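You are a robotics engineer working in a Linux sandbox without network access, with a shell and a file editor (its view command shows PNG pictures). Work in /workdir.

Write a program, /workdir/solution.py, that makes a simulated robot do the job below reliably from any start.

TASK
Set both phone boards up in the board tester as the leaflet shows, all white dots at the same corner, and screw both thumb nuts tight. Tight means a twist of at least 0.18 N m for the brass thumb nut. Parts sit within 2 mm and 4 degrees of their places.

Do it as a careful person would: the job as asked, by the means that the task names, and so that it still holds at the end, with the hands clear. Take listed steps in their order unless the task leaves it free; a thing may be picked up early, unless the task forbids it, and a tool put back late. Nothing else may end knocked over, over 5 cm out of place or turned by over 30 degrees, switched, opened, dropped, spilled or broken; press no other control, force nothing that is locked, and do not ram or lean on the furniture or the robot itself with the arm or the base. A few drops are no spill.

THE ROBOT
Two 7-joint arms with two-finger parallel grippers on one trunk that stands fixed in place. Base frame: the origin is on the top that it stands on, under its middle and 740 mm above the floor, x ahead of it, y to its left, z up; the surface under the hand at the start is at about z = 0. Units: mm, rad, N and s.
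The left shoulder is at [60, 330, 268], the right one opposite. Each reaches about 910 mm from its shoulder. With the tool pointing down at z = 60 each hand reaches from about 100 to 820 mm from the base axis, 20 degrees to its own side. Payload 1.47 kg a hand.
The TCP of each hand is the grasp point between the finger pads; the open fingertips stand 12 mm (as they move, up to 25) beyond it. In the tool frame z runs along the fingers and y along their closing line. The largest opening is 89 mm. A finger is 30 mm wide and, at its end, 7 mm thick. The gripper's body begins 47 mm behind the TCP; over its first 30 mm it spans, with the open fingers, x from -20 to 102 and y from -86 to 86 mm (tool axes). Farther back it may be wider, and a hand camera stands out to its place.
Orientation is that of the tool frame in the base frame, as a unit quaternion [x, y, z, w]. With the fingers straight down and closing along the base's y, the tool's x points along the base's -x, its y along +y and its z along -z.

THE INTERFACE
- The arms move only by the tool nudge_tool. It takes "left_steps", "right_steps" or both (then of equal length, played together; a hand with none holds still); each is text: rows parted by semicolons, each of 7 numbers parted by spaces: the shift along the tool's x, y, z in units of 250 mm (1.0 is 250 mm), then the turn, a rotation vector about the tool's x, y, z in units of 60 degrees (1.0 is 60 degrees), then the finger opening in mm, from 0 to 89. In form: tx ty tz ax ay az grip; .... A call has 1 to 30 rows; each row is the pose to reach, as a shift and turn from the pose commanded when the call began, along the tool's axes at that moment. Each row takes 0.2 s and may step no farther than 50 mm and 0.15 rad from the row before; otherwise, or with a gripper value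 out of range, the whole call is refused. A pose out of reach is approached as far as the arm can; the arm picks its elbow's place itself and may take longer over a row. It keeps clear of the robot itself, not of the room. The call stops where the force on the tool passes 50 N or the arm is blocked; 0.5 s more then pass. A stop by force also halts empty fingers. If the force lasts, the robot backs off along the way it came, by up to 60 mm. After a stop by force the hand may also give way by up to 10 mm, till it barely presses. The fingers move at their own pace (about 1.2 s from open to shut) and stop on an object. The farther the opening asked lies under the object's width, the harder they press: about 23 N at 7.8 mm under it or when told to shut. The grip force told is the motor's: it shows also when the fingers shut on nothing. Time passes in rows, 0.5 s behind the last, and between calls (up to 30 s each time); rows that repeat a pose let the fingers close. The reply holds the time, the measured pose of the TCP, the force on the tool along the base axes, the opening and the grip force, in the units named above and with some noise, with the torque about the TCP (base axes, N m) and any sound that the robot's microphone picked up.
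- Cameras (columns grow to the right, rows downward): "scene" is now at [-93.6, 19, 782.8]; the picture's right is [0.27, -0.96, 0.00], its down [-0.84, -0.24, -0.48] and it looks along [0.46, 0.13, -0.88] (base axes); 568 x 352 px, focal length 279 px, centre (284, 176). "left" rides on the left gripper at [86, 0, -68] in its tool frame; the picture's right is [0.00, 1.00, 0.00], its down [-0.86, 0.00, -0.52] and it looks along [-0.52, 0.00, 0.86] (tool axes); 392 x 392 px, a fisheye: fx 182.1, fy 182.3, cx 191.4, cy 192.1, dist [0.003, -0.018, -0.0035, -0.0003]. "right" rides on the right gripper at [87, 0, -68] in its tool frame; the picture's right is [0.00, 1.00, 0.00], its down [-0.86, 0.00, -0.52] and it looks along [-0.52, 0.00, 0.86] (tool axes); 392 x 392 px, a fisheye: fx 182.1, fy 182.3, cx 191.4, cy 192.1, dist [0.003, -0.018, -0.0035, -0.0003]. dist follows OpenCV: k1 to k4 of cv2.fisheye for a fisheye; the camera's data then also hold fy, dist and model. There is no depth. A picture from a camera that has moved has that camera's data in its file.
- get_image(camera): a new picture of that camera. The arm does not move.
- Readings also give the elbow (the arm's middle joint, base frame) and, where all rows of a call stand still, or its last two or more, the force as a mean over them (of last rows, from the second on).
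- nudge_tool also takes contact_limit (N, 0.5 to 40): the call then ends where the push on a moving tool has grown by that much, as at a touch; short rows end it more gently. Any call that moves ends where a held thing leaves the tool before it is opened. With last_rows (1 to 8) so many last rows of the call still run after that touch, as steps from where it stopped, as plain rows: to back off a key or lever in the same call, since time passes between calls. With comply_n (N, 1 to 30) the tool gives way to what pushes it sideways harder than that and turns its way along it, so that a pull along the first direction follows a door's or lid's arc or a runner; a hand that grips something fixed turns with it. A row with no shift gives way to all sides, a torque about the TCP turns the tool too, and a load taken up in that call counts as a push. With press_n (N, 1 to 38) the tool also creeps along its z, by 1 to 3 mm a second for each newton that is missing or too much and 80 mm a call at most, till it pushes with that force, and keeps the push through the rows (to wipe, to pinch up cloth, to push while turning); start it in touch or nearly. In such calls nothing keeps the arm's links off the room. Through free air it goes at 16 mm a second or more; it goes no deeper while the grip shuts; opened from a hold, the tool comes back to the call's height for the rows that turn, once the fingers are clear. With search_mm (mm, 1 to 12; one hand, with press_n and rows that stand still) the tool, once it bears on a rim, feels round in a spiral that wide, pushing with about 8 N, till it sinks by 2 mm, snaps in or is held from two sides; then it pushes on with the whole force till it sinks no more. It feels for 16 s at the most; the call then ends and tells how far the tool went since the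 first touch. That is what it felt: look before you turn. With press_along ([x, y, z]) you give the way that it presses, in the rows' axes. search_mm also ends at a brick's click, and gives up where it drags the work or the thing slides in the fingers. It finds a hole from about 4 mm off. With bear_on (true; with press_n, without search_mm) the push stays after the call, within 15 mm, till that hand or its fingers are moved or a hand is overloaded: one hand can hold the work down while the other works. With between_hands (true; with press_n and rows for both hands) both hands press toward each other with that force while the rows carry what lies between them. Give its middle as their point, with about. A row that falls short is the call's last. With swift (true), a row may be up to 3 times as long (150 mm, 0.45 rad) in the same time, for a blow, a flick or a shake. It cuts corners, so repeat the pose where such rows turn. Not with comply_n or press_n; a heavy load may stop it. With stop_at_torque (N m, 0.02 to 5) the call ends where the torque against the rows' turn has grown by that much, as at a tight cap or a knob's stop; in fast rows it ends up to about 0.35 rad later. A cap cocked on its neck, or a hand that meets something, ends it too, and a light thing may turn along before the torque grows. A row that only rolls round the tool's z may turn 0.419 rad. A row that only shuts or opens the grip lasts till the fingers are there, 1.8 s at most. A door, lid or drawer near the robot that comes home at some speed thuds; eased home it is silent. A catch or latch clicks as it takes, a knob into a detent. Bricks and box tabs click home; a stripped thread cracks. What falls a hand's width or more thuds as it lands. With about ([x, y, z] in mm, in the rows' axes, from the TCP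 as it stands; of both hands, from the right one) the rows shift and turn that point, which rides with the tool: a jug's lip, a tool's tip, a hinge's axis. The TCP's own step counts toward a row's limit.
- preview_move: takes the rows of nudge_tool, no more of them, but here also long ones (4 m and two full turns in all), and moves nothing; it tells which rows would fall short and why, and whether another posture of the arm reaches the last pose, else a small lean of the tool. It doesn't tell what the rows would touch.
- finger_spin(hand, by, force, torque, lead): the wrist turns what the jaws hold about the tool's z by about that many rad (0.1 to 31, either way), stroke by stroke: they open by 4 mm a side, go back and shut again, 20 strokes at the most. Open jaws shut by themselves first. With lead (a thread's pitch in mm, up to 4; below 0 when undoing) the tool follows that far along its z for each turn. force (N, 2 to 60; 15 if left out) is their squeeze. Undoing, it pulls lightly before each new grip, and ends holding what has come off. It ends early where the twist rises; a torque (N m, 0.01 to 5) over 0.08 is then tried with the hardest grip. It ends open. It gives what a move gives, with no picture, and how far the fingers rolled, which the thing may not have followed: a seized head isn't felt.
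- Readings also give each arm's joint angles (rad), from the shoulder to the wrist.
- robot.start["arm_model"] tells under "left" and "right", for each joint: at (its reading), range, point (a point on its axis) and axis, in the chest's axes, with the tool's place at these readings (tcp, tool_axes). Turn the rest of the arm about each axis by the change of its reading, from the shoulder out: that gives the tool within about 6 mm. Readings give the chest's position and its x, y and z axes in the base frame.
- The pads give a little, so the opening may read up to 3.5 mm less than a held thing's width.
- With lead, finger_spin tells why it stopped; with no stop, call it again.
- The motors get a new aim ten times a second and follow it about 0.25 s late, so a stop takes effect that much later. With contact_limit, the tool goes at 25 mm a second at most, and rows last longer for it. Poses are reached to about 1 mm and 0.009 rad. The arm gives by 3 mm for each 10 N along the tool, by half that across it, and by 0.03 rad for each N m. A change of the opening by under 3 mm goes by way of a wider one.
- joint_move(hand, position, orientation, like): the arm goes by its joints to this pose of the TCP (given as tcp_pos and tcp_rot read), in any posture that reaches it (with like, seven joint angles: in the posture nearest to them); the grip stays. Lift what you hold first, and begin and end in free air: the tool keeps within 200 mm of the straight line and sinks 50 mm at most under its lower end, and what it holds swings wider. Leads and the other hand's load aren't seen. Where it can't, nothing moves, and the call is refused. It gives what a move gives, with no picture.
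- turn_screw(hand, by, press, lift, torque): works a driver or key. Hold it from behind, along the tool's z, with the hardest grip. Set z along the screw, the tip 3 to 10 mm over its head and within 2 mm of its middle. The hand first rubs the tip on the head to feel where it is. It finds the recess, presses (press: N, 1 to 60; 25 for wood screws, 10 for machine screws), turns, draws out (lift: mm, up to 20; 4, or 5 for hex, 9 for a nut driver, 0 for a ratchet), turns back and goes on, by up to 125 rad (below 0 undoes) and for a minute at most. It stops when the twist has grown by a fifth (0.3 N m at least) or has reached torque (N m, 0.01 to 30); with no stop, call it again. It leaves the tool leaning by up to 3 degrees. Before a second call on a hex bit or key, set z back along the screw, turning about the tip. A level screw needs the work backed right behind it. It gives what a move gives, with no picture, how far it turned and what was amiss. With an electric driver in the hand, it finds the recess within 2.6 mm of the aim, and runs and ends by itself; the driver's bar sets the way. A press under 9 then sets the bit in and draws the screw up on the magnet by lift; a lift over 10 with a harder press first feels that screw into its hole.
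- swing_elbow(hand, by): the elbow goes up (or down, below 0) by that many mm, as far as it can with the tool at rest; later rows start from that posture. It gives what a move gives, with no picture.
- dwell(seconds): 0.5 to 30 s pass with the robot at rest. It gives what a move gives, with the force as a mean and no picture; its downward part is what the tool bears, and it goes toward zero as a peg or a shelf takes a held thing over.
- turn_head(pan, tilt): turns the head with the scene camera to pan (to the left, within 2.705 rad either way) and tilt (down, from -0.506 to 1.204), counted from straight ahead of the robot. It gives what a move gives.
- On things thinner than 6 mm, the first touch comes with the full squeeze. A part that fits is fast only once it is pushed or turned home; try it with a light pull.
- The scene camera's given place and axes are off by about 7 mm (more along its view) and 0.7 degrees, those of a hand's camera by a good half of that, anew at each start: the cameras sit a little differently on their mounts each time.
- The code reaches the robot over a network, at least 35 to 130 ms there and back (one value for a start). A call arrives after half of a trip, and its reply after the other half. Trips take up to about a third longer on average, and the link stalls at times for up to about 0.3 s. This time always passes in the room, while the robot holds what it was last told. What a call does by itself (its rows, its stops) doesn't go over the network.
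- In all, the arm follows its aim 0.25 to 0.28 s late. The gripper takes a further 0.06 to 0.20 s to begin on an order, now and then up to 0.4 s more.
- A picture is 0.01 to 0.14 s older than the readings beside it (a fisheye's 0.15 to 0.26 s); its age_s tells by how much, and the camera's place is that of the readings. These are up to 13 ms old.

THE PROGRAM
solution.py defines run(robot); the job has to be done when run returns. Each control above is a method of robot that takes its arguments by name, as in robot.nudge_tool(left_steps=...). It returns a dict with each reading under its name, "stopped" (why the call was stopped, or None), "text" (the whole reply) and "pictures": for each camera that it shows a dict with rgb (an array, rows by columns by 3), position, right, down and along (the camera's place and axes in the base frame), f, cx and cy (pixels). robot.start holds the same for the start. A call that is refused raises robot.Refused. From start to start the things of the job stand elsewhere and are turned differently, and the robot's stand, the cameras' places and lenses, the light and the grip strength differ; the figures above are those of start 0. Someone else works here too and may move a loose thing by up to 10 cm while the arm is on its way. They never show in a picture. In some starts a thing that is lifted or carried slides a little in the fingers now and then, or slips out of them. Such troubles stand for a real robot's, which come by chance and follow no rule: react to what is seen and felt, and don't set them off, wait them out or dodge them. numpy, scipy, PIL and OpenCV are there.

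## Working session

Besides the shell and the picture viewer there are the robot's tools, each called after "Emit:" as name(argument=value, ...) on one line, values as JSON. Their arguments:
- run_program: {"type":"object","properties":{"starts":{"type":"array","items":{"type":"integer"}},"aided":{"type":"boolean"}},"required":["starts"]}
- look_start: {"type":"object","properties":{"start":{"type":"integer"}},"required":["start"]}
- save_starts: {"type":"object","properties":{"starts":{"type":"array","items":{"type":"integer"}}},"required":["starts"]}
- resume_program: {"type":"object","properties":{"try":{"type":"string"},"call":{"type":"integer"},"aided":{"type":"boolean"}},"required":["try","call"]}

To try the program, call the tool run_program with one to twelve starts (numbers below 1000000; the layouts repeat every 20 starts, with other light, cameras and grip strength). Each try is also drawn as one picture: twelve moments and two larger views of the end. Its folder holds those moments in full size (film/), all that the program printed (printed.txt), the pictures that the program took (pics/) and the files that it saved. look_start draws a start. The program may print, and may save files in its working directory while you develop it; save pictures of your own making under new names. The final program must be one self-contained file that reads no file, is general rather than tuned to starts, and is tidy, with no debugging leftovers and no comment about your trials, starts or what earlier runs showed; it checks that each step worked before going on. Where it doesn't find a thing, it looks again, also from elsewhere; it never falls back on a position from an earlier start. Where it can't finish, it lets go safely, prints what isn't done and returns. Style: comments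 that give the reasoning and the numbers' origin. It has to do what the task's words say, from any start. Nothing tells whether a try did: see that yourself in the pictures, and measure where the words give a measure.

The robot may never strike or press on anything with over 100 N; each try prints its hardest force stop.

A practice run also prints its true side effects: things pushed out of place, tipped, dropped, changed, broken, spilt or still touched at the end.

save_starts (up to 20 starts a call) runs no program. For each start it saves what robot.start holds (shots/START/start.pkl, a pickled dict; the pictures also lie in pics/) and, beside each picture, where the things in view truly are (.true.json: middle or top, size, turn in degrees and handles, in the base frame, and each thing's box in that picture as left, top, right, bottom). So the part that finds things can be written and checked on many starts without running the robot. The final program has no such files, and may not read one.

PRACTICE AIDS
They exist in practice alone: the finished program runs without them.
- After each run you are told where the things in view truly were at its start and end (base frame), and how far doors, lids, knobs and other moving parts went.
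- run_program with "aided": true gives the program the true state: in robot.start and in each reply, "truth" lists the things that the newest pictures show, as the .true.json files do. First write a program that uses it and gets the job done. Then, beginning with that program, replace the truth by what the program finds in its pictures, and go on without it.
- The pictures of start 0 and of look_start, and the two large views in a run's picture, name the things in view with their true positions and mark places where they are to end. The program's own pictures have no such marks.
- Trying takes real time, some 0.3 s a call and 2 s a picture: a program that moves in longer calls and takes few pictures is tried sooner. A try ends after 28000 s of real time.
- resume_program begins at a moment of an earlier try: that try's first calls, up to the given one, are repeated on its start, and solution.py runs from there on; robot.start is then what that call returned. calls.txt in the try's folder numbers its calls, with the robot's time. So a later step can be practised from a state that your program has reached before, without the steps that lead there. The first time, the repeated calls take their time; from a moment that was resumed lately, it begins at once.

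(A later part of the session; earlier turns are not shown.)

```bash
cd /workdir; sed -n 1,470p src/d_job.py
```

```text
# ---------------------------------------------------------------------------- grips

LEVELS = (0.0, 9.0, 17.0)       # the mat, a wooden rest, and a riser on that
DEPTH = 6.0                     # the fingertips go so far under a part; a riser leaves them 8
PLAY = 10.0                     # the fingers open so much wider than what they are to take
UPRIGHT = rad(25)               # a nut that is let go leaning less than this falls upright
# A leaning hand clears the table up to these leans; a positive lean raises the camera.
TAKING_LEANS = rad((-20, -10, 0, 15, 30))
SETTING_LEANS = (rad(-20), rad(62))


def grip_pose(tips, yaw, lean, width):
    """The tool's pose with its fingertips at this point."""
    return tool_pose(tips, yaw, (0, lean, 0)) @ pose((0, 0, -fingertip(width)))


def grips(shape, face):
    """For each way to hold a part that lies with this face up: its cost, the tool's pose in
    the face's frame, and whether the next step can be done with it.

    A board goes into its pocket held in the middle, where the walls leave a gap. A part that
    is to be passed to the other hand is held near an end. The other grips are for a part that
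    lies close beside something, or so near an arm's own foot that the wrist has no room."""
    def grip(yaw, x, lean, width):
        tips = (x, 0, 15 * np.sin(lean) - DEPTH)    # a leaning finger's lower corner counts
        return level((0, 0, 0), yaw) @ grip_pose(tips, 0, lean, width)

    is_board = shape in BOARDS
    for yaw in (0, np.pi):
        for x in (0, -19, 19) if is_board else (0, -22, -44, 22, 44):
            for lean in rad((0, 15, 30, 45)):
                if face is shape:
                    serves = x == lean == 0 if is_board else x <= 0
                else:
                    serves = x != 0 and lean == 0
                yield abs(x) / 8 + 11 * lean, grip(yaw, x, lean, shape.width), serves
        for x in (0, -8, 8) if is_board else ():
            yield 2 + abs(x) / 8, grip(yaw + np.pi / 2, x, 0, shape.length), False


def nut_grips(where):
    """(cost, tool pose) for each way to take a nut. The fingertips go 4 mm past its head's
    middle, or 7 if it is upright, which leaves it room to slide on its way to the post.

    A nut that has tipped over is held across the way it leans, so that leaning the hand
    rights it. Its cost is the tilt that will be left once it is set down. It may be held off
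    the fingers' middle, which keeps them off whatever it leans against."""
    def across(yaw, lean, aside=0, depth=4):
        axes = tool_pose((0, 0, 0), yaw, (0, lean, 0))
        tips = apply(where, HEAD_MIDDLE * UP) + apply(axes, (aside, 0, depth))
        tips[2] = max(tips[2], 15 * abs(np.sin(lean)))      # a finger's corner is on the mat
        return grip_pose(tips, yaw, lean, NUT.width)

    tilt, heading = tilt_of(where), np.arctan2(where[1, 2], where[0, 2])
    if tilt < UPRIGHT:
        return [(0, across(yaw, 0, depth=7)) for yaw in rad(np.arange(0, 360, 20))]
    options = []
    for sign, yaw in ((1, heading), (-1, heading + np.pi)):
        for lean in TAKING_LEANS:
            needed = sign * tilt + lean
            left = abs(needed - np.clip(needed, *SETTING_LEANS))
            options += [(8 * left + 2 * abs(lean) + abs(needed) + abs(aside) / 5,
                         across(yaw, lean, aside)) for aside in (0, -9, 9)]
    return options


def stood_up(nut):
    """The upright pose with the nut's head at the same place."""
    return level(apply(nut, HEAD_MIDDLE * UP) - HEAD_MIDDLE * UP, 0)


def viewpoint(arm, tool, where, shape):
    """The hovering pose, turned like this tool pose, that has the camera over the thing:
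    from there its outline is a clean silhouette and the fingers hide little of it."""
    camera = apply(inv(where), (tool @ arm.mount)[:3, 3])[:2]
    limit = np.minimum(shape.outline.max(0), (50, 15))
    shift = where[:3, :2] @ (np.clip(camera, -limit, limit) - camera)
    return at_height(shifted(tool, shift), max(HOVER, tool[2, 3] + 25))


def hull(shape, where, margin=0.0):
    outline = shape.outline * (1 + margin / norm(shape.outline, axis=1, keepdims=True))
    return apply(where, [(x, y, z) for x, y in outline for z in (0, shape.top)])


def span(shape, held):
    """The width that a thing with this pose in the tool frame has between the fingers."""
    return np.ptp(hull(shape, held)[:, 1])


def grounded(views, shape, where):
    """Blur makes a height taken from apparent size err by a millimetre or so. A thing that
    lies flat within 2 mm of a level is taken to lie on it. Returns that pose, or None."""
    for z in LEVELS:
        if abs(where[2, 3] - z) < 2 and tilt_of(where) < 0.03:
            return fit_edges(views, shape, level((*where[:2, 3], z), yaw_of(where)), FLAT).where
    return None


def between_pads(shape, held):
    """A thing's pose in the tool frame once the pads have squared and centred it."""
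    held = held.copy()
    if shape is not NUT:
        across = held[:3, np.argmax(np.abs(held[1, :2]))]
        square = turn_between(across, np.array([0, np.sign(across[1]), 0]))
        held[:3, :3] = pose(turn=square)[:3, :3] @ held[:3, :3]
    return shifted(held, (0, -apply(held, shape.top / 2 * UP)[1], 0))


class Load:
    """What a hand holds. The camera shows a held thing up to 3 mm from where it is, so its
    pose is taken from before the grasp, and the pictures only tell how far it has slid."""

    def __init__(self, shape, held):
        self.shape = shape
        self.held = between_pads(shape, held)   # its pose in the tool frame
        self.seen = self.held                   # the same as the last picture showed it
        self.width = span(shape, self.held)

    def note(self, view):
        """Take note of how it looks when it has just been taken."""
        starts = [view.tool @ shifted(self.held, (x, 0, 0)) for x in (0, -2, 2)]
        fit = best_fit([view], self.shape, starts, JUST_TAKEN)
        if fit.good and close(view.tool @ self.held, fit.where, 5, 0.1):
            self.seen = inv(view.tool) @ fit.where

    def follow(self, view):
        """Follow a slide between the pads; returns the fit."""
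        starts = [shifted(view.tool @ self.seen, -z * UP) for z in (0, 2, 4, 6)]
        fit = best_fit([view], self.shape, starts, IN_HAND)
        if fit.good:
            seen = inv(view.tool) @ fit.where
            self.held = between_pads(self.shape, seen @ inv(self.seen) @ self.held)
            self.seen = seen
        return fit


def fingertips(tool, width):
    """Points spread over the ends of the two open fingers at this pose."""
    return apply(tool, [(x, side * ((width + PLAY) / 2 + y), fingertip(width))
                        for side in (1, -1) for x in (-15, 0, 15) for y in (0, 3.5, 7)])


def clutter(view, tips, floor):
    """The share of these points that would come down on something higher than the floor on
    which the thing lies. Only the mat and the rests' wood have known heights."""
    pixels = view.project(np.c_[tips[:, :2], np.full(len(tips), max(floor, LEVELS[1] / 2))])
    mat, wood = (likeness(view.colours(pixels), name) > 0.4 for name in ("mat", "wood"))
    free = mat | (wood & (np.maximum(tips[:, 2], floor + 4) > LEVELS[1]))
    return np.mean(~free & view.shows(pixels))


def meeting(arm):
    """Where a hand holds a part out to the other: level, the camera on top, over the middle
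    of the bench and so high that a plate hanging from it passes over the posts."""
    return tool_pose((330, 0, 190), -arm.sign * np.pi / 2, (0, np.pi / 2, 0))


# ---------------------------------------------------------------------------- the job

BENCH = (70, 660, -380, 590)    # x and y limits of what the hands can work on
REACH = 700.0                   # from the shoulder, with the fingers down
SUPPORT = {LOCATING: BASE, SIGNAL: LOCATING, PIN: BASE, LOGIC: PIN, PRESSURE: BASE, NUT: BASE}
SETBACKS = 20                   # so many failed attempts in all, and the job is given up
BOUTS = 7                       # a nut needs 40 to 45 rad, and a bout of turning gives 15 to 18
SPIN_TWIST = 1.3                # strokes of 2.6 rad from here keep the wrist in mid-range


class Job:
    def __init__(self, robot):
        self.robot = robot
        self.arms = [Arm(robot, "left"), Arm(robot, "right")]
        self.arm = None         # the one at work; the other is parked
        self.overviews = [arm.view(robot.start["pictures"][arm.side]) for arm in self.arms]
        self.leaflet = None
        self.tester = None      # its pose when it was last seen
        self.tester_lost = False
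        self.close_ups = []     # the views of what is being handled
        self.last_seen = {}     # for each thing's name, where to look first
        self.homes = {}         # for each shape, where it can be put back
        self.load = None
        self.failed = []        # where the fingertips were when a grasp came to nothing
        self.shaken = False     # whether something may have knocked the topmost board askew
        self.stacked = 0        # how many parts of the stack have been seen in place
        self.started = set()    # the posts (by their x) that have a nut on them
        # The turning that is left, as (post, torque). A nut that is tightened alone levers the
        # pressure plate's other end up by 8 mm, so the first is only run halfway down till
        # the second holds that end. Since each loads the other, the second is tried again.
        self.turns = [(-POST_X, None), (POST_X, TIGHT), (-POST_X, TIGHT), (POST_X, ENOUGH)]

    # ------------------------------------------------------------------------ the arms

    def other(self, arm):
        return self.arms[arm is self.arms[0]]

    def choose(self, options, arms=None, opening=OPEN):
        """Of options(arm), a list of (cost, tool poses), the cheapest that an arm can do. The
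        left arm comes first; the right one serves for what lies beyond its reach."""
        if self.arm:
            self.arm.lift_elbow()
        for arm in arms or self.arms:
            ranked = []
            for cost, poses in options(arm):
                room = min(arm.clearance(item, opening) for item in poses)
                if room < 6 or any(norm(item[:2, 3] - arm.shoulder) > REACH
                                   or apply(item, BODY)[:, 2].min() < 5 for item in poses):
                    continue
                # A wrist near the end of its range drags the elbow down into a cramped posture.
                twist = max(abs(arm.twist(item)) for item in poses)
                turn = abs(arm.twist(poses[0]) - arm.twist(arm.tool))
                cost += max(30 - room, 0) / 4 + 3 * max(twist - 1.9, 0) + turn / 4
                cost += 20 * sum(close(item, bar, 15, 0.4) for item in poses for bar in arm.barred)
                ranked.append((cost, poses))
            if ranked:
                self.other(arm).park()
                self.arm = arm
            for _, poses in sorted(ranked, key=lambda item: item[0]):
                if all(arm.route(item) for item in poses):
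                    return poses
        raise Setback("no hand can get there")

    def look_at(self, shape, where, z=HOVER, turn=None, leans=(0, 20, 40), arms=None):
        """A view of a thing from above, with the wrist turned as near to turn as may be."""
        def options(arm):
            for twist in np.arange(-2.4, 2.5, 0.3):
                wanted = arm.twist(arm.tool) if turn is None else turn * arm.sign
                for lean in rad(leans):
                    tool = tool_pose(where[:3, 3], arm.bearing(where) + twist, (0, lean, 0))
                    yield (3 * abs(twist - wanted) + 6 * lean,
                           [at_height(viewpoint(arm, tool, where, shape), z)])
        station, = self.choose(options, arms)
        self.arm.travel(station)
        return self.arm.look()

    # ------------------------------------------------------------------------ finding

    def locate_leaflet(self):
        """Till the leaflet is found, a hand can only look about from higher than its top."""
        left = self.arms[0]
        for place in (None, (320, 280), (320, 20), (400, 150)):
            if place:
                left.rise(LEAFLET_TOP + 55)
                left.move(line(left.tool, tool_pose((*place, left.tool[2, 3]), np.pi)))
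                self.overviews.append(left.look())
            score, where = max(map(find_leaflet, self.overviews), key=lambda item: item[0])
            if score > 0.3:
                self.leaflet = where
                for arm in self.arms:
                    arm.leaflet = where
                return
        raise Unfinished("the leaflet was not found, so the hands cannot keep clear of it")

    def allowed(self, places):
        """On the bench, and not where the leaflet's drawings or an arm's foot would show."""
        x, y, _ = np.moveaxis(apply(inv(self.leaflet), places), -1, 0)
        feet = np.min([norm(places[..., :2] - arm.shoulder, axis=-1) for arm in self.arms], axis=0)
        return (~((x > -5) & (np.abs(y) < LEAFLET_HALF + 15 + x)) & (feet > 85)
                & (places[..., 0] > BENCH[0]) & (places[..., 0] < BENCH[1])
                & (places[..., 1] > BENCH[2]) & (places[..., 1] < BENCH[3]))

    def spot(self, view, shape, area, z):
        """Scored sightings in a view, leaving out a nut that is on its post already."""
        if shape is NUT:
            for post in self.started:
                view.hide(hull(NUT, self.tester @ pose((post, 0, NUT.seat)), 6))
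        return [item for item in spot(view, shape, area, z, self.allowed) if item[0] > 0.25]

    def survey(self, turn):
        """New overviews of the bench, from four places high over it."""
        self.overviews = []
        for place in ((250, -130), (440, -80), (430, 280), (230, 130)):
            try:
                self.overviews.append(self.look_at(NUT, level((*place, 0), 0), 260, turn,
                                                   leans=(20, 40), arms=[self.arm or self.arms[0]]))
            except Setback:
                continue

    def sightings(self, shape):
        """Places where a thing may lie, likeliest first. When those are used up, the bench
        is surveyed again, and then once more with the hand turned."""
        if shape.name in self.last_seen:
            yield self.last_seen[shape.name]
        faces = [shape]
        for turn in (None, -0.8, 0.8):
            if turn:
                self.survey(turn)
                faces = [shape, UNDERSIDE[shape]] if shape in BOARDS else faces
            found = [item for view in self.overviews for face in faces
                     for item in self.spot(view, face, BENCH, 20 if face is shape else 5)]
            tried = []
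            for _, where in sorted(found, key=lambda item: -item[0]):
                if len(tried) <= len(faces) and all(apart(where, other) > 50 for other in tried):
                    tried.append(where)
                    yield where

    def examine(self, view, shape, near):
        """Measure a thing that is expected near a pose but may have been moved by 100 mm.
        It lies on the mat, on its rest or on the tester. Returns its pose, or None."""
        x, y, z = near[:3, 3]
        for height in (0,) if shape is BASE else sorted((0, 17, 35), key=lambda h: abs(h - z)):
            found = self.spot(view, shape, (x - 140, x + 140, y - 140, y + 140), height + shape.top)
            for _, rough in sorted(found, key=lambda item: apart(item[1], near)):
                if shape is NUT:
                    return rough
                fit = measure([view], shape, rough)
                if believable(view, shape, fit):
                    where = grounded([view], shape, fit.where)
                    return fit.where if where is None else where
        return None

    def find_tester(self):
        """Returns a view of the tester from high over it, and its pose as that has it."""
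        for where in self.sightings(BASE):
            try:
                view = self.look_at(BASE, where, 200, 1.8, (10, 25), self.arm and [self.arm])
            except Setback:
                continue
            where = self.examine(view, BASE, where)
            if where is not None:
                self.tester = self.last_seen[BASE.name] = at_height(where, 0)
                self.tester_lost = False
                return view, where
        raise Missing("the tester was not found")

    def calibrate(self):
        """Find the camera's true place on the hand from views of the tester from all round."""
        first, where = self.find_tester()
        views = [first] + [self.look_at(BASE, self.tester, HOVER, turn, (10, 25), [self.arm])
                           for turn in (1.8, 0, -1.8)]
        shift, where = camera_shift(views, BASE, where)
        for view in views:
            view.correct(shift)
        fit = fit_edges(views, BASE, where, FLAT, (5, 3, 2, 1.5, 1.5), calibrate=True)
        if fit.quality < 0.84:      # right fits score over 0.9, wrong ones under 0.8
            raise Setback("the views of the tester do not agree")
        self.arm.correction = shift @ fit.correction
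        self.arm.calibrated = True
        self.tester = self.last_seen[BASE.name] = fit.where

    def measure_stack(self, view, shape):
        """The tester's pose, taken from what this shape is to rest on or be guided by. Also
        tells whether the tester stood where the view was aimed."""
        expected = self.tester
        fit = fit_edges([view], BASE, expected, UNMOVED)
        if not fit.good or fit.quality < 0.75:
            where = self.examine(view, BASE, expected)
            if where is None:
                self.tester_lost = True
                raise Setback("the tester is not where it was seen")
            fit = fit_edges([view], BASE, where, ANY_HEIGHT)
        self.tester = self.last_seen[BASE.name] = at_height(fit.where, 0)
        if not close(self.tester, expected, 15, 0.15):
            return self.tester, False
        support = SUPPORT[shape]
        if support is not BASE:
            fit = fit_edges([view], support, fit.where @ pose(support.seat * UP), FLAT)
        if not fit.good:
            raise Setback(f"the {support.name} could not be measured")
        return fit.where @ pose(-support.seat * UP), True

    def inspect(self, shape):
        """Look at the tester from above. Returns the view and the tester's pose."""
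        def options(arm):
            for yaw in (0, np.pi):
                touch = self.tester @ grip_pose(shape.seat * UP, yaw, 0, 0)
                yield 0, [viewpoint(arm, touch, self.tester, BASE), touch]

        for _ in range(3):
            self.arm.travel(self.choose(options, [self.arm])[0])
            view = self.arm.look()
            stack, steady = self.measure_stack(view, shape)
            if steady:
                return view, stack
        raise Setback("the tester does not keep its place")

    # ------------------------------------------------------------------------ handling

    def doubt(self, view, shape, where, tool):
        """A cost for fingers that would come down on something, or near where they failed."""
        tips = fingertips(tool, span(shape, inv(tool) @ where))
        failures = sum(max(1 - norm(tips[:, None] - item, axis=2).min(1).max() / 15, 0)
                       for item in self.failed)
        return 30 * clutter(view, tips, hull(shape, where)[:, 2].min()) + 20 * failures

    def take(self, shape, where, tool, slack):
        """Grasp and lift a thing; the fingers may be stopped up to slack short of this pose."""
        arm = self.arm
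        width = span(shape, inv(tool) @ where)
        arm.grip(width + PLAY)
        arm.approach(tool, 15)
        self.failed.append(fingertips(tool, width))
        # The fingertips reach farther as they close, and would then press on the ground and
        # drag it along. So they feel for it that much deeper first, and keep just 0.7 mm of
        # it (2 N), to be sure of a board's thin edge.
        lowest = shifted(tool, (fingertip(arm.opening) - fingertip(width)) * UP)
        short = max(arm.tool[2, 3] - lowest[2, 3] - 0.7, 0) if arm.feel(lowest) else 0
        if short > slack:
            raise Setback(f"the fingers met something on the way to the {shape.name}")
        arm.settle(shifted(tool, short * UP), 0.8)
        arm.grip(width - 8)
        if not arm.holds(width):
            raise Setback(f"the fingers did not close on the {shape.name}")
        self.failed.pop()
        self.load = Load(shape, inv(arm.tool) @ where)
        self.load.note(arm.look())
        for view in self.overviews:
            view.hide(hull(shape, where, 12))
        arm.rise()
        self.check_hold()

    def check_hold(self):
        if not self.arm.holds(self.load.width):
            raise Setback(f"the {self.load.shape.name} slipped out of the fingers")

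    def let_go(self):
        self.last_seen[self.load.shape.name] = self.arm.tool @ self.load.held
        self.arm.grip(self.load.width + PLAY)
        self.load = None
        self.arm.rise(max(HOVER, self.arm.tool[2, 3] + 20))
        self.arm.grip(OPEN)

    def aim(self, place):
        """Carry the held thing to the tester and measure both. The tester is seen just as the
        thing was before the grasp, so the camera's errors mostly cancel. Returns the tool
        pose that sets the thing at this place."""
        arm, load, shape = self.arm, self.load, self.load.shape
        for _ in range(3):
            target = self.tester @ place @ inv(load.held)
            arm.travel(viewpoint(arm, target, self.tester, SUPPORT[shape]))
            view = arm.look()
            self.check_hold()
            fit = load.follow(view)
            if not fit.good:
                raise Setback(f"the {shape.name} is not in the hand as it should be")
            view.hide(hull(shape, fit.where))
            stack, steady = self.measure_stack(view, shape)
            if steady:
                target = stack @ place @ inv(load.held)
                arm.move(line(arm.tool, at_height(target, arm.tool[2, 3])))
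                return target
        raise Setback("the tester does not keep its place")

    def free_spots(self, size):
        """(cost, place) for a few patches of bare mat, of about this radius, near the hand."""
        bare = False
        for view in self.overviews + self.close_ups:
            places, image, seen = view.plan(BENCH, 0, 4.0)
            bare = bare | (seen & (likeness(image, "mat") > 0.3))
        bare = cv2.medianBlur((bare & self.allowed(places)).astype(np.uint8), 3)
        room = cv2.distanceTransform(np.pad(bare, 1), cv2.DIST_L2, 3)[1:-1, 1:-1] * 4.0

        def within(point, distance):
            return np.maximum(distance - norm(places[..., :2] - point, axis=2), 0)

        # The hand reaches about 130 mm sideways at the height of the posts and the leaflet,
        # and its wrist is cramped within 280 mm of the trunk or of a shoulder.
        cramped = [within(point, 280) for point in ((0, 0), *(arm.shoulder for arm in self.arms))]
        cost = (np.maximum(size + 35 - room, 0) + norm(places - self.arm.tool[:3, 3], axis=2) / 25
                + (within(self.tester[:2, 3], 200) + sum(cramped)
                   + np.maximum(apply(inv(self.leaflet), places)[..., 0] + 130, 0)) / 3)
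        cost[(room < size + 5) | (within(self.arm.shoulder, REACH - 60) == 0)] = np.inf
        cost += 20 * (within(self.arms[0].shoulder, REACH - 60) == 0)   # it does most of the work
        for _ in range(3):
            cell = np.unravel_index(np.argmin(cost), cost.shape)
            if np.isfinite(cost[cell]):
                yield cost[cell], places[cell]
            cost[norm(places - places[cell], axis=2) < 80] = np.inf

    def put_back(self):
```

```bash
cd /workdir; sed -n 470,930p src/d_job.py
```

```text
    def put_back(self):
        """Set the load down where it came from or, failing that, on the bare mat and as nearly
        upright as the hand can lean."""
        arm, load, held = self.arm, self.load, self.load.held
        needed = np.arctan2(held[0, 2], -held[2, 2])
        options = []
        if load.shape in self.homes:
            options += [(-100, [self.homes[load.shape] @ level((0, 0, 0), yaw) @ inv(held)])
                        for yaw in (0, np.pi)]
        for cost, place in self.free_spots(load.shape.length / 2):
            for lean in np.clip(needed, *SETTING_LEANS) * np.array([1, 0.75, 0.5, 0]):
                for yaw in rad(np.arange(0, 360, 20)):
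                    tool = tool_pose((0, 0, 0), yaw, (0, lean, 0))
                    corners = hull(load.shape, tool @ held)
                    lowest = min(apply(tool, finger_corners(load.width, 1))[:, 2].min(),
                                 corners[:, 2].min())
                    options.append((cost / 4 + 15 * abs(needed - lean),
                                    [shifted(tool, place - (*corners.mean(0)[:2], lowest))]))
        tool, = self.choose(lambda _: options, [arm])
        arm.travel(at_height(tool, max(HOVER, tool[2, 3])))
        arm.approach(tool, 12, fall=3)
        self.check_hold()
        arm.feel(shifted(tool, -4 * UP))
        self.let_go()

    def hand_over(self, shape):
        """Turn a part that lay upside down over: the other hand takes it from its other side,
        with 8 mm between its fingers and those that hold it."""
        giver, taker, load = self.arm, self.other(self.arm), self.load
        giver.rise(meeting(giver)[2, 3])
        giver.travel(meeting(giver))
        self.check_hold()
        part = giver.tool @ load.held @ pose(load.shape.top * UP) @ FLIP
        x, _, z = apply(inv(giver.tool), part[:3, 3])
        tool = giver.tool @ pose((38 * np.sign(x), 0, z - DEPTH + fingertip(load.width))) @ FLIP
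        try:
            taker.grip(load.width + PLAY)
            taker.travel(tool @ pose(-80 * UP))
            taker.move(line(taker.tool, tool @ pose(-20 * UP), stride=15))
            if not taker.feel(tool):
                taker.settle(tool, 1)
                taker.grip(load.width - 8)
            if not taker.holds(load.width):
                raise Setback(f"the other hand did not get hold of the {shape.name}")
            self.arm, self.load = taker, Load(shape, inv(taker.tool) @ part)
        finally:
            empty = self.other(self.arm)
            empty.grip(load.width + PLAY)
            empty.play(line(empty.tool, empty.tool @ pose(-80 * UP), stride=15))
            empty.grip(OPEN)
            empty.park()
            self.arm.travel(tool_pose(self.arm.tool[:3, 3], yaw_and_lean(self.arm.tool)[0]))

    def recover(self):
        """Empty the hand and bring it up, whatever went wrong. What has dropped is looked for
        under the hand."""
        arm, load = self.arm, self.load
        if load and not arm.holds(load.width):
            self.last_seen[load.shape.name] = level((*arm.tool[:2, 3], 0), yaw_of(arm.tool))
            self.load, self.shaken = None, True
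        if self.load:
            arm.rise()
            self.put_back()
        elif arm:
            arm.grip(arm.gap + 12)
            arm.rise()
            arm.grip(OPEN)

    # ------------------------------------------------------------------------ the stack

    def close_in(self, shape):
        """Find a part and hover over it. Returns the face that is up, its pose, the grip to
        take it with, and whether that serves for the next step."""
        def options(arm):
            for cost, grip, serves in grips(shape, face):
                take, put = where @ grip, self.tester @ pose(shape.seat * UP) @ grip
                poses = [take, viewpoint(arm, take, where, face)]
                if view:
                    cost += self.doubt(view, face, where, take)
                yield cost + 15, poses
                if serves and face is shape:
                    yield cost, poses + [put, viewpoint(arm, put, self.tester, SUPPORT[shape])]
                elif serves:
                    yield cost, poses + [meeting(arm)]

        for where in self.sightings(shape):
            face, view = shape, None
            try:
                for _ in range(6):
                    take, station, *onward = self.choose(options)
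                    if not self.arm.calibrated:
                        self.calibrate()
                        view = None
                    elif view and close(self.arm.tool, station, 25, 0.25):
                        grip = inv(where) @ take
                        return face, self.second_look(view, face, where, take), grip, bool(onward)
                    else:
                        self.arm.travel(station)
                        view = self.arm.look()
                        face, where = self.examine_part(view, shape, where)
            except Setback:
                continue
        raise Missing(f"the {shape.name} was not found within reach")

    def examine_part(self, view, shape, near):
        for face in (shape, UNDERSIDE[shape]):
            where = self.examine(view, face, near)
            if where is not None:
                self.close_ups = [view]
                self.last_seen[shape.name] = where
                return face, where
        raise Setback(f"the {shape.name} is not where it was seen")

    def second_look(self, view, face, where, tool):
        """One view may be 5 mm and 15 degrees out for a part that lies on no known level."""
        if grounded([view], face, where) is not None:
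            return where
        self.arm.move(line(self.arm.tool, at_height(tool, self.arm.tool[2, 3])))
        views = [view, self.arm.look()]
        fit = measure(views, face, where)
        if not believable(view, face, fit):
            return where
        flat = grounded(views, face, fit.where)
        return fit.where if flat is None else flat

    def put_board(self, shape):
        """The fingertips land on the plate, or on the pocket's 3 mm walls, with the board
        just over the pocket; let go there, it slips in between the walls."""
        arm = self.arm
        target = self.aim(pose(shape.seat * UP))
        landing = at_height(target, max(target[2, 3], shape.seat + fingertip(shape.width)))
        arm.approach(landing, 6.5)
        arm.feel(shifted(landing, -1 * UP))
        if arm.tool[2, 3] > landing[2, 3] + 5:
            raise Setback(f"the {shape.name} met something over its pocket")
        arm.settle(at_height(target, arm.tool[2, 3]), 0.5)
        self.let_go()

    def put_plate(self, shape):
        """The holes catch the posts' pointed ends within 1 mm. That is about as well as the
        arm can be aimed, so a plate that lands on the ends (17 mm and more over its seat) is
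        pressed on, or else felt home. The fingertips land before it does, and it slides down
        the rest of the way."""
        arm = self.arm
        target = self.aim(pose(shape.seat * UP))
        arm.approach(target, POST_TOP + 2 - shape.seat)
        for search in (None, 0, 3, 4, 0):
            on_ends = (arm.tool @ self.load.held)[2, 3] > THREAD_TOP
            if search is not None:
                arm.press(search if on_ends else 0)
            arm.feel(at_height(arm.tool, target[2, 3] - 3))
            self.check_hold()
            if arm.tool[2, 3] < target[2, 3] + DEPTH + 5:
                return self.let_go()
        raise Setback(f"the {shape.name} does not go onto the posts")

    def sits(self, shape):
        """Tell whether a part lies in its place; coax a board that lies just beside it."""
        for _ in range(4):
            view, stack = self.inspect(shape)
            seat = stack @ pose(shape.seat * UP)
            fit = fit_edges([view], shape, seat, FLAT if shape in BOARDS else ANY_HEIGHT)
            near = (believable(view, shape, fit) and abs(fit.where[2, 3] - seat[2, 3]) < 5
                    and close(at_height(fit.where, seat[2, 3]), seat, 2, rad(2.5)))
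            if shape not in BOARDS:     # the posts leave a plate no other place so near
                return near and dot_contrast(view, shape, fit.where) > 0.08
            where = fit.where if near else self.examine(view, shape, seat)
            if where is None or apart(where, seat) > 25 or abs(yaw_of(inv(seat) @ where)) > rad(20):
                return False
            if self.press_home(shape, where, seat):
                return True
        return False

    def press_home(self, shape, where, seat):
        """Touch a board with the shut fingertips and tell whether it lies in its pocket; on a
        wall it stands 2.5 mm higher. From there it is slid on, as the fingertips grip it better
        than the plate does. They go 4 mm farther than needed, since up to 3.5 are lost in the
        give of arm and pads, and the far wall stops it."""
        arm = self.arm
        turn = np.pi * (where[:3, 0] @ arm.tool[:3, 0] < 0)
        start, end = (grip_pose((*item[:2, 3], shape.seat + CHIP_TOP), yaw_of(item) + turn, 0, 0)
                      for item in (where, seat))
        arm.grip(4)
        arm.move(line(arm.tool, at_height(start, arm.tool[2, 3])))
        arm.approach(start, 9, fall=3)
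        touched = arm.feel(shifted(start, -3 * UP))
        home = touched and abs(arm.tool[2, 3] - start[2, 3]) < 1.3
        if touched and not home:
            way = (end[:3, 3] - start[:3, 3]) / (apart(end, start) + 1e-6)
            slid = at_height(shifted(end, 4 * way), arm.tool[2, 3])
            arm.play([arm.tool] * 3 + line(arm.tool, slid, stride=0.5) + [slid], press_n=3)
            self.square_up(shape, end)
        arm.rise()
        arm.grip(OPEN)
        return home

    def square_up(self, shape, over_seat):
        """A board with one long edge up on a wall hardly slides. The fingers close 1 mm over
        the walls: they push that edge in, and pass over a board that lies in its pocket."""
        arm = self.arm
        tool = at_height(over_seat, shape.seat + WALL + 1 + fingertip(shape.width))
        arm.rise(arm.tool[2, 3] + 9)
        arm.grip(shape.width + PLAY)
        arm.move(line(arm.tool, at_height(tool, arm.tool[2, 3])))
        arm.approach(tool, fall=6)
        if arm.tool[2, 3] < tool[2, 3] + 1.5:
            arm.settle(tool, 0.6)
            arm.grip(shape.width - 6)
            arm.grip(shape.width + PLAY)

    def stack_next(self):
        shape = STACK[self.stacked]
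        face, where, grip, serves = self.close_in(shape)
        on_tester = apart(where, self.tester) < 60 and where[2, 3] > BASE_TOP - 5
        if on_tester and face is shape:
            if self.sits(shape):
                self.stacked += 1
                return
            face, where, grip, serves = self.close_in(shape)
        # A plate that has dropped, or stands off its seat, may have a board askew under it.
        covers_board = shape in (PIN, PRESSURE)
        shaken, self.shaken = self.shaken, on_tester
        if covers_board and shaken and not on_tester:
            self.stacked -= 1
            return
        # It is no help to put a part back where it can only be taken awkwardly.
        if serves and abs(grip[0, 3]) < 1 and not on_tester:
            self.homes.setdefault(shape, where)
        elif shape in self.homes and apart(where, self.homes[shape]) < 20:
            del self.homes[shape]
        self.take(face, where, where @ grip, DEPTH + max(face.top - 3, 2))
        if not serves or (covers_board and on_tester):
            raise Setback(f"the {shape.name} has to be set down and taken anew")
        if face is not shape:
            self.hand_over(shape)
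            raise Setback(f"the {shape.name} lay upside down")
        if shape in BOARDS:
            self.put_board(shape)
        else:
            self.put_plate(shape)
        if not self.sits(shape):
            raise Setback(f"the {shape.name} is not in its place")
        self.stacked, self.shaken = self.stacked + 1, False

    # ------------------------------------------------------------------------ the nuts

    def measure_nut(self, near):
        """A loose nut's pose, from one view from above and one from the side."""
        near = stood_up(near)
        for _ in range(4):
            above = self.look_at(NUT, near, leans=(0, 20))
            if not self.arm.calibrated:
                self.calibrate()
                continue
            near, before = self.examine(above, NUT, near), near
            if near is None:
                raise Setback("the thumb nut is not where it was seen")
            if apart(near, before) < 20:
                break
        else:
            raise Setback("the thumb nut does not keep its place")
        yaw = yaw_and_lean(above.tool)[0]
        self.arm.travel(*self.choose(lambda arm: [
            (abs(turn), [tool_pose((*near[:2, 3], HOVER - 10), yaw + turn)])
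            for turn in np.arange(-3, 3.1, 0.5)], [self.arm]))
        views = self.close_ups = [above, self.arm.look()]
        where, misfit = fit_nut(views, apply(near, HEAD_MIDDLE * UP))
        # Its silhouette hardly tells which way up a nut stands, but its edges do. Those of a nut
        # on its head score 0.76 and more if it is, and else under 0.6.
        fit = fit_edges(views, NUT_ON_HEAD, shifted(stood_up(where), 3 * UP), ANY_HEIGHT)
        if fit.quality > 0.68:
            return fit.where @ pose(NUT_HEIGHT * UP) @ FLIP
        fit = fit_edges(views, NUT, stood_up(where), ANY_HEIGHT)
        if fit.quality > 0.75:
            flat = grounded(views, NUT, fit.where)
            return fit.where if flat is None else flat
        if misfit > 0.08:
            raise Setback("the two views of the thumb nut do not agree")
        return stood_up(where) if tilt_of(where) < UPRIGHT else where

    def fetch_nut(self):
        """Take a loose nut. Returns False if it had tipped over and has been stood up."""
        for near in self.sightings(NUT):
            try:
                where = self.measure_nut(near)
                tool, = self.choose(lambda arm: [
                    (cost + self.doubt(self.close_ups[0], NUT, where, tool) / 3, [tool])
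                    for cost, tool in nut_grips(where)], [self.arm], NUT.width + 2 * PLAY)
                break
            except Setback:
                continue
        else:
            raise Missing("no loose thumb nut was found within reach")
        upright = tilt_of(where) < UPRIGHT
        self.homes.pop(NUT, None)
        if upright:
            where = self.homes[NUT] = level(where[:3, 3], yaw_of(tool))
        self.last_seen[NUT.name] = where
        self.arm.travel(at_height(tool, HOVER - 10))
        self.take(NUT, where, tool, 6.5 if upright else 3.5)
        if not upright:
            self.put_back()
        return upright

    def over_post(self, post):
        """A nut's place on a post, turned so that a hand that holds it can begin a stroke."""
        def options(arm):
            for twist in np.arange(-2.4, 2.5, 0.3):
                yaw = arm.bearing(seat) + twist
                tool = grip_pose(apply(seat, (HUB_HEIGHT + 2) * UP), yaw, 0, NUT.width)
                yield (3 * abs(twist - SPIN_TWIST),
                       [tool, viewpoint(arm, tool, self.tester, BASE)])

        seat = self.tester @ pose((post, 0, NUT.seat))
        tool, _ = self.choose(options, [self.arm])
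        return level((post, 0, NUT.seat), yaw_of(inv(self.tester) @ tool))

    def put_nut(self, post):
        """A nut that has found the post's end sinks to where the thread begins. Feeling round
        with one that is on already would drag the tester along, so it is first just pressed."""
        arm = self.arm
        target = self.aim(self.over_post(post))
        arm.approach(target, POST_TOP + 2 - NUT.seat)
        for search in (0, 3, 3):
            arm.feel(at_height(arm.tool, target[2, 3]))
            if (arm.tool @ self.load.held)[2, 3] > POST_TOP + 3:
                raise Setback("the thumb nut was stopped over its post")
            arm.press(search)
            self.check_hold()
            if (arm.tool @ self.load.held)[2, 3] < THREAD_TOP + 2.5:
                self.load = None
                self.started.add(post)
                del self.last_seen[NUT.name]
                return
        raise Setback("the thumb nut does not go onto its post")

    def inspect_nut(self, post):
        """Look at a nut on its post from above and, with the hand over it, from the side.
        Returns how far it stands over its seat, and the tool's pose for turning it."""
        arm = self.arm
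        grip = self.over_post(post) @ grip_pose((0, 0, HUB_HEIGHT + 2), 0, 0, NUT.width)
        arm.rise()
        arm.grip(OPEN)
        for _ in range(3):
            arm.travel(viewpoint(arm, self.tester @ grip, self.tester, BASE))
            view = arm.look()
            stack, steady = self.measure_stack(view, NUT)
            if steady:
                break
        else:
            raise Setback("the tester does not keep its place")
        arm.move(line(arm.tool, at_height(stack @ grip, arm.tool[2, 3])))
        seats = [self.tester @ pose((post, 0, NUT.seat + z)) for z in (0, 3, 6)]
        fit = best_fit([view, arm.look()], NUT, seats, ANY_HEIGHT)
        if fit.quality < 0.55 or apart(fit.where, seats[0]) > 4:
            self.started.discard(post)
            raise Setback("the thumb nut is not on its post")
        return fit.where[2, 3] - NUT.seat, self.tester @ grip

    def reach_for_nut(self, tool):
        """Bring the open fingers round a nut that is on its post."""
        arm = self.arm
        arm.grip(NUT.width + 12)
        arm.approach(tool)
        if arm.tool[2, 3] > tool[2, 3] + 3:
            raise Setback("the fingers met something on the way to the thumb nut")
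        arm.settle(tool, 0.8)

    def turn_next(self):
        """The hand sinks a little too fast as it turns, so it is set anew for each bout. The
        camera may give a nut's height 1 mm too small or 2 mm too great."""
        post, torque = self.turns[0]
        if post in self.started:
            height, tool = self.inspect_nut(post)
            self.reach_for_nut(tool)
        elif any(self.fetch_nut() for _ in range(5)):
            height = THREAD_TOP - NUT.seat
            self.put_nut(post)
        else:
            raise Setback("the thumb nut does not stay upright")
        for _ in range(BOUTS):
            halfway = 2 * np.pi * max(height - 3, 0.2) / THREAD_PITCH
            tight = self.arm.spin(31 if torque else min(halfway, 31), torque or TIGHT)
            before, (height, tool) = height, self.inspect_nut(post)
            if (tight and height < 4) if torque else height < 4.6:
                self.turns.pop(0)
                return
            if torque and before - 1.2 < height < 4:
                torque = ENOUGH     # it hardly sinks any more, so the fingers slip on it
            self.reach_for_nut(tool)
            if tight:
                self.arm.spin(-2 * np.pi, TIGHT)
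                raise Setback("the thumb nut jams before it is down")
        raise Setback("the thumb nut does not come tight")

    # ------------------------------------------------------------------------ the whole

    def step(self):
        """Do the next thing that is to be done."""
        if self.leaflet is None:
            self.locate_leaflet()
        elif not (self.arm and self.arm.calibrated):
            self.calibrate()
        elif self.tester_lost:
            self.find_tester()
        elif self.arm.wound:
            self.arm.park()
        elif self.stacked < len(STACK):
            self.stack_next()
        else:
            self.turn_next()

    def work(self):
        """A ValueError comes from a fit that had nothing to go on; a new look mends that too."""
        setbacks, trouble = 0, False
        while self.turns:
            try:
                if trouble:
                    self.recover()
                trouble = False
                self.step()
            except (Setback, Missing, ValueError, self.robot.Refused) as reason:
                setbacks += SETBACKS / 3 if isinstance(reason, Missing) else 1
                trouble = True
                if setbacks >= SETBACKS:
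                    raise Unfinished(f"too many attempts failed, the last as {reason}") from reason
                print(f"Trying again: {reason}")

    def stand_clear(self):
        """Leave the hand empty and high over the work."""
        try:
            self.recover()
        except (Setback, self.robot.Refused):
            # What cannot be taken back to its place is set down right under the hand.
            self.arm.feel(at_height(self.arm.tool, 0))
            self.arm.grip(self.arm.gap + 12)
        if self.arm:
            self.arm.play(line(self.arm.tool, at_height(self.arm.tool, 220), stride=20))

    def left_to_do(self):
        parts = [f"the {shape.name} is not in place" for shape in STACK[self.stacked:]]
        loose = len({post for post, _ in self.turns})
        return "; ".join([*parts, f"{loose} of the thumb nuts may not be tight"])


def run(robot):
    job = Job(robot)
    try:
        job.work()
        print("Both boards are set up in the tester and both thumb nuts are tight.")
    except Unfinished as reason:
        print(f"Not finished, as {reason}. Not done: {job.left_to_do()}.")
    finally:
        job.stand_clear()
```

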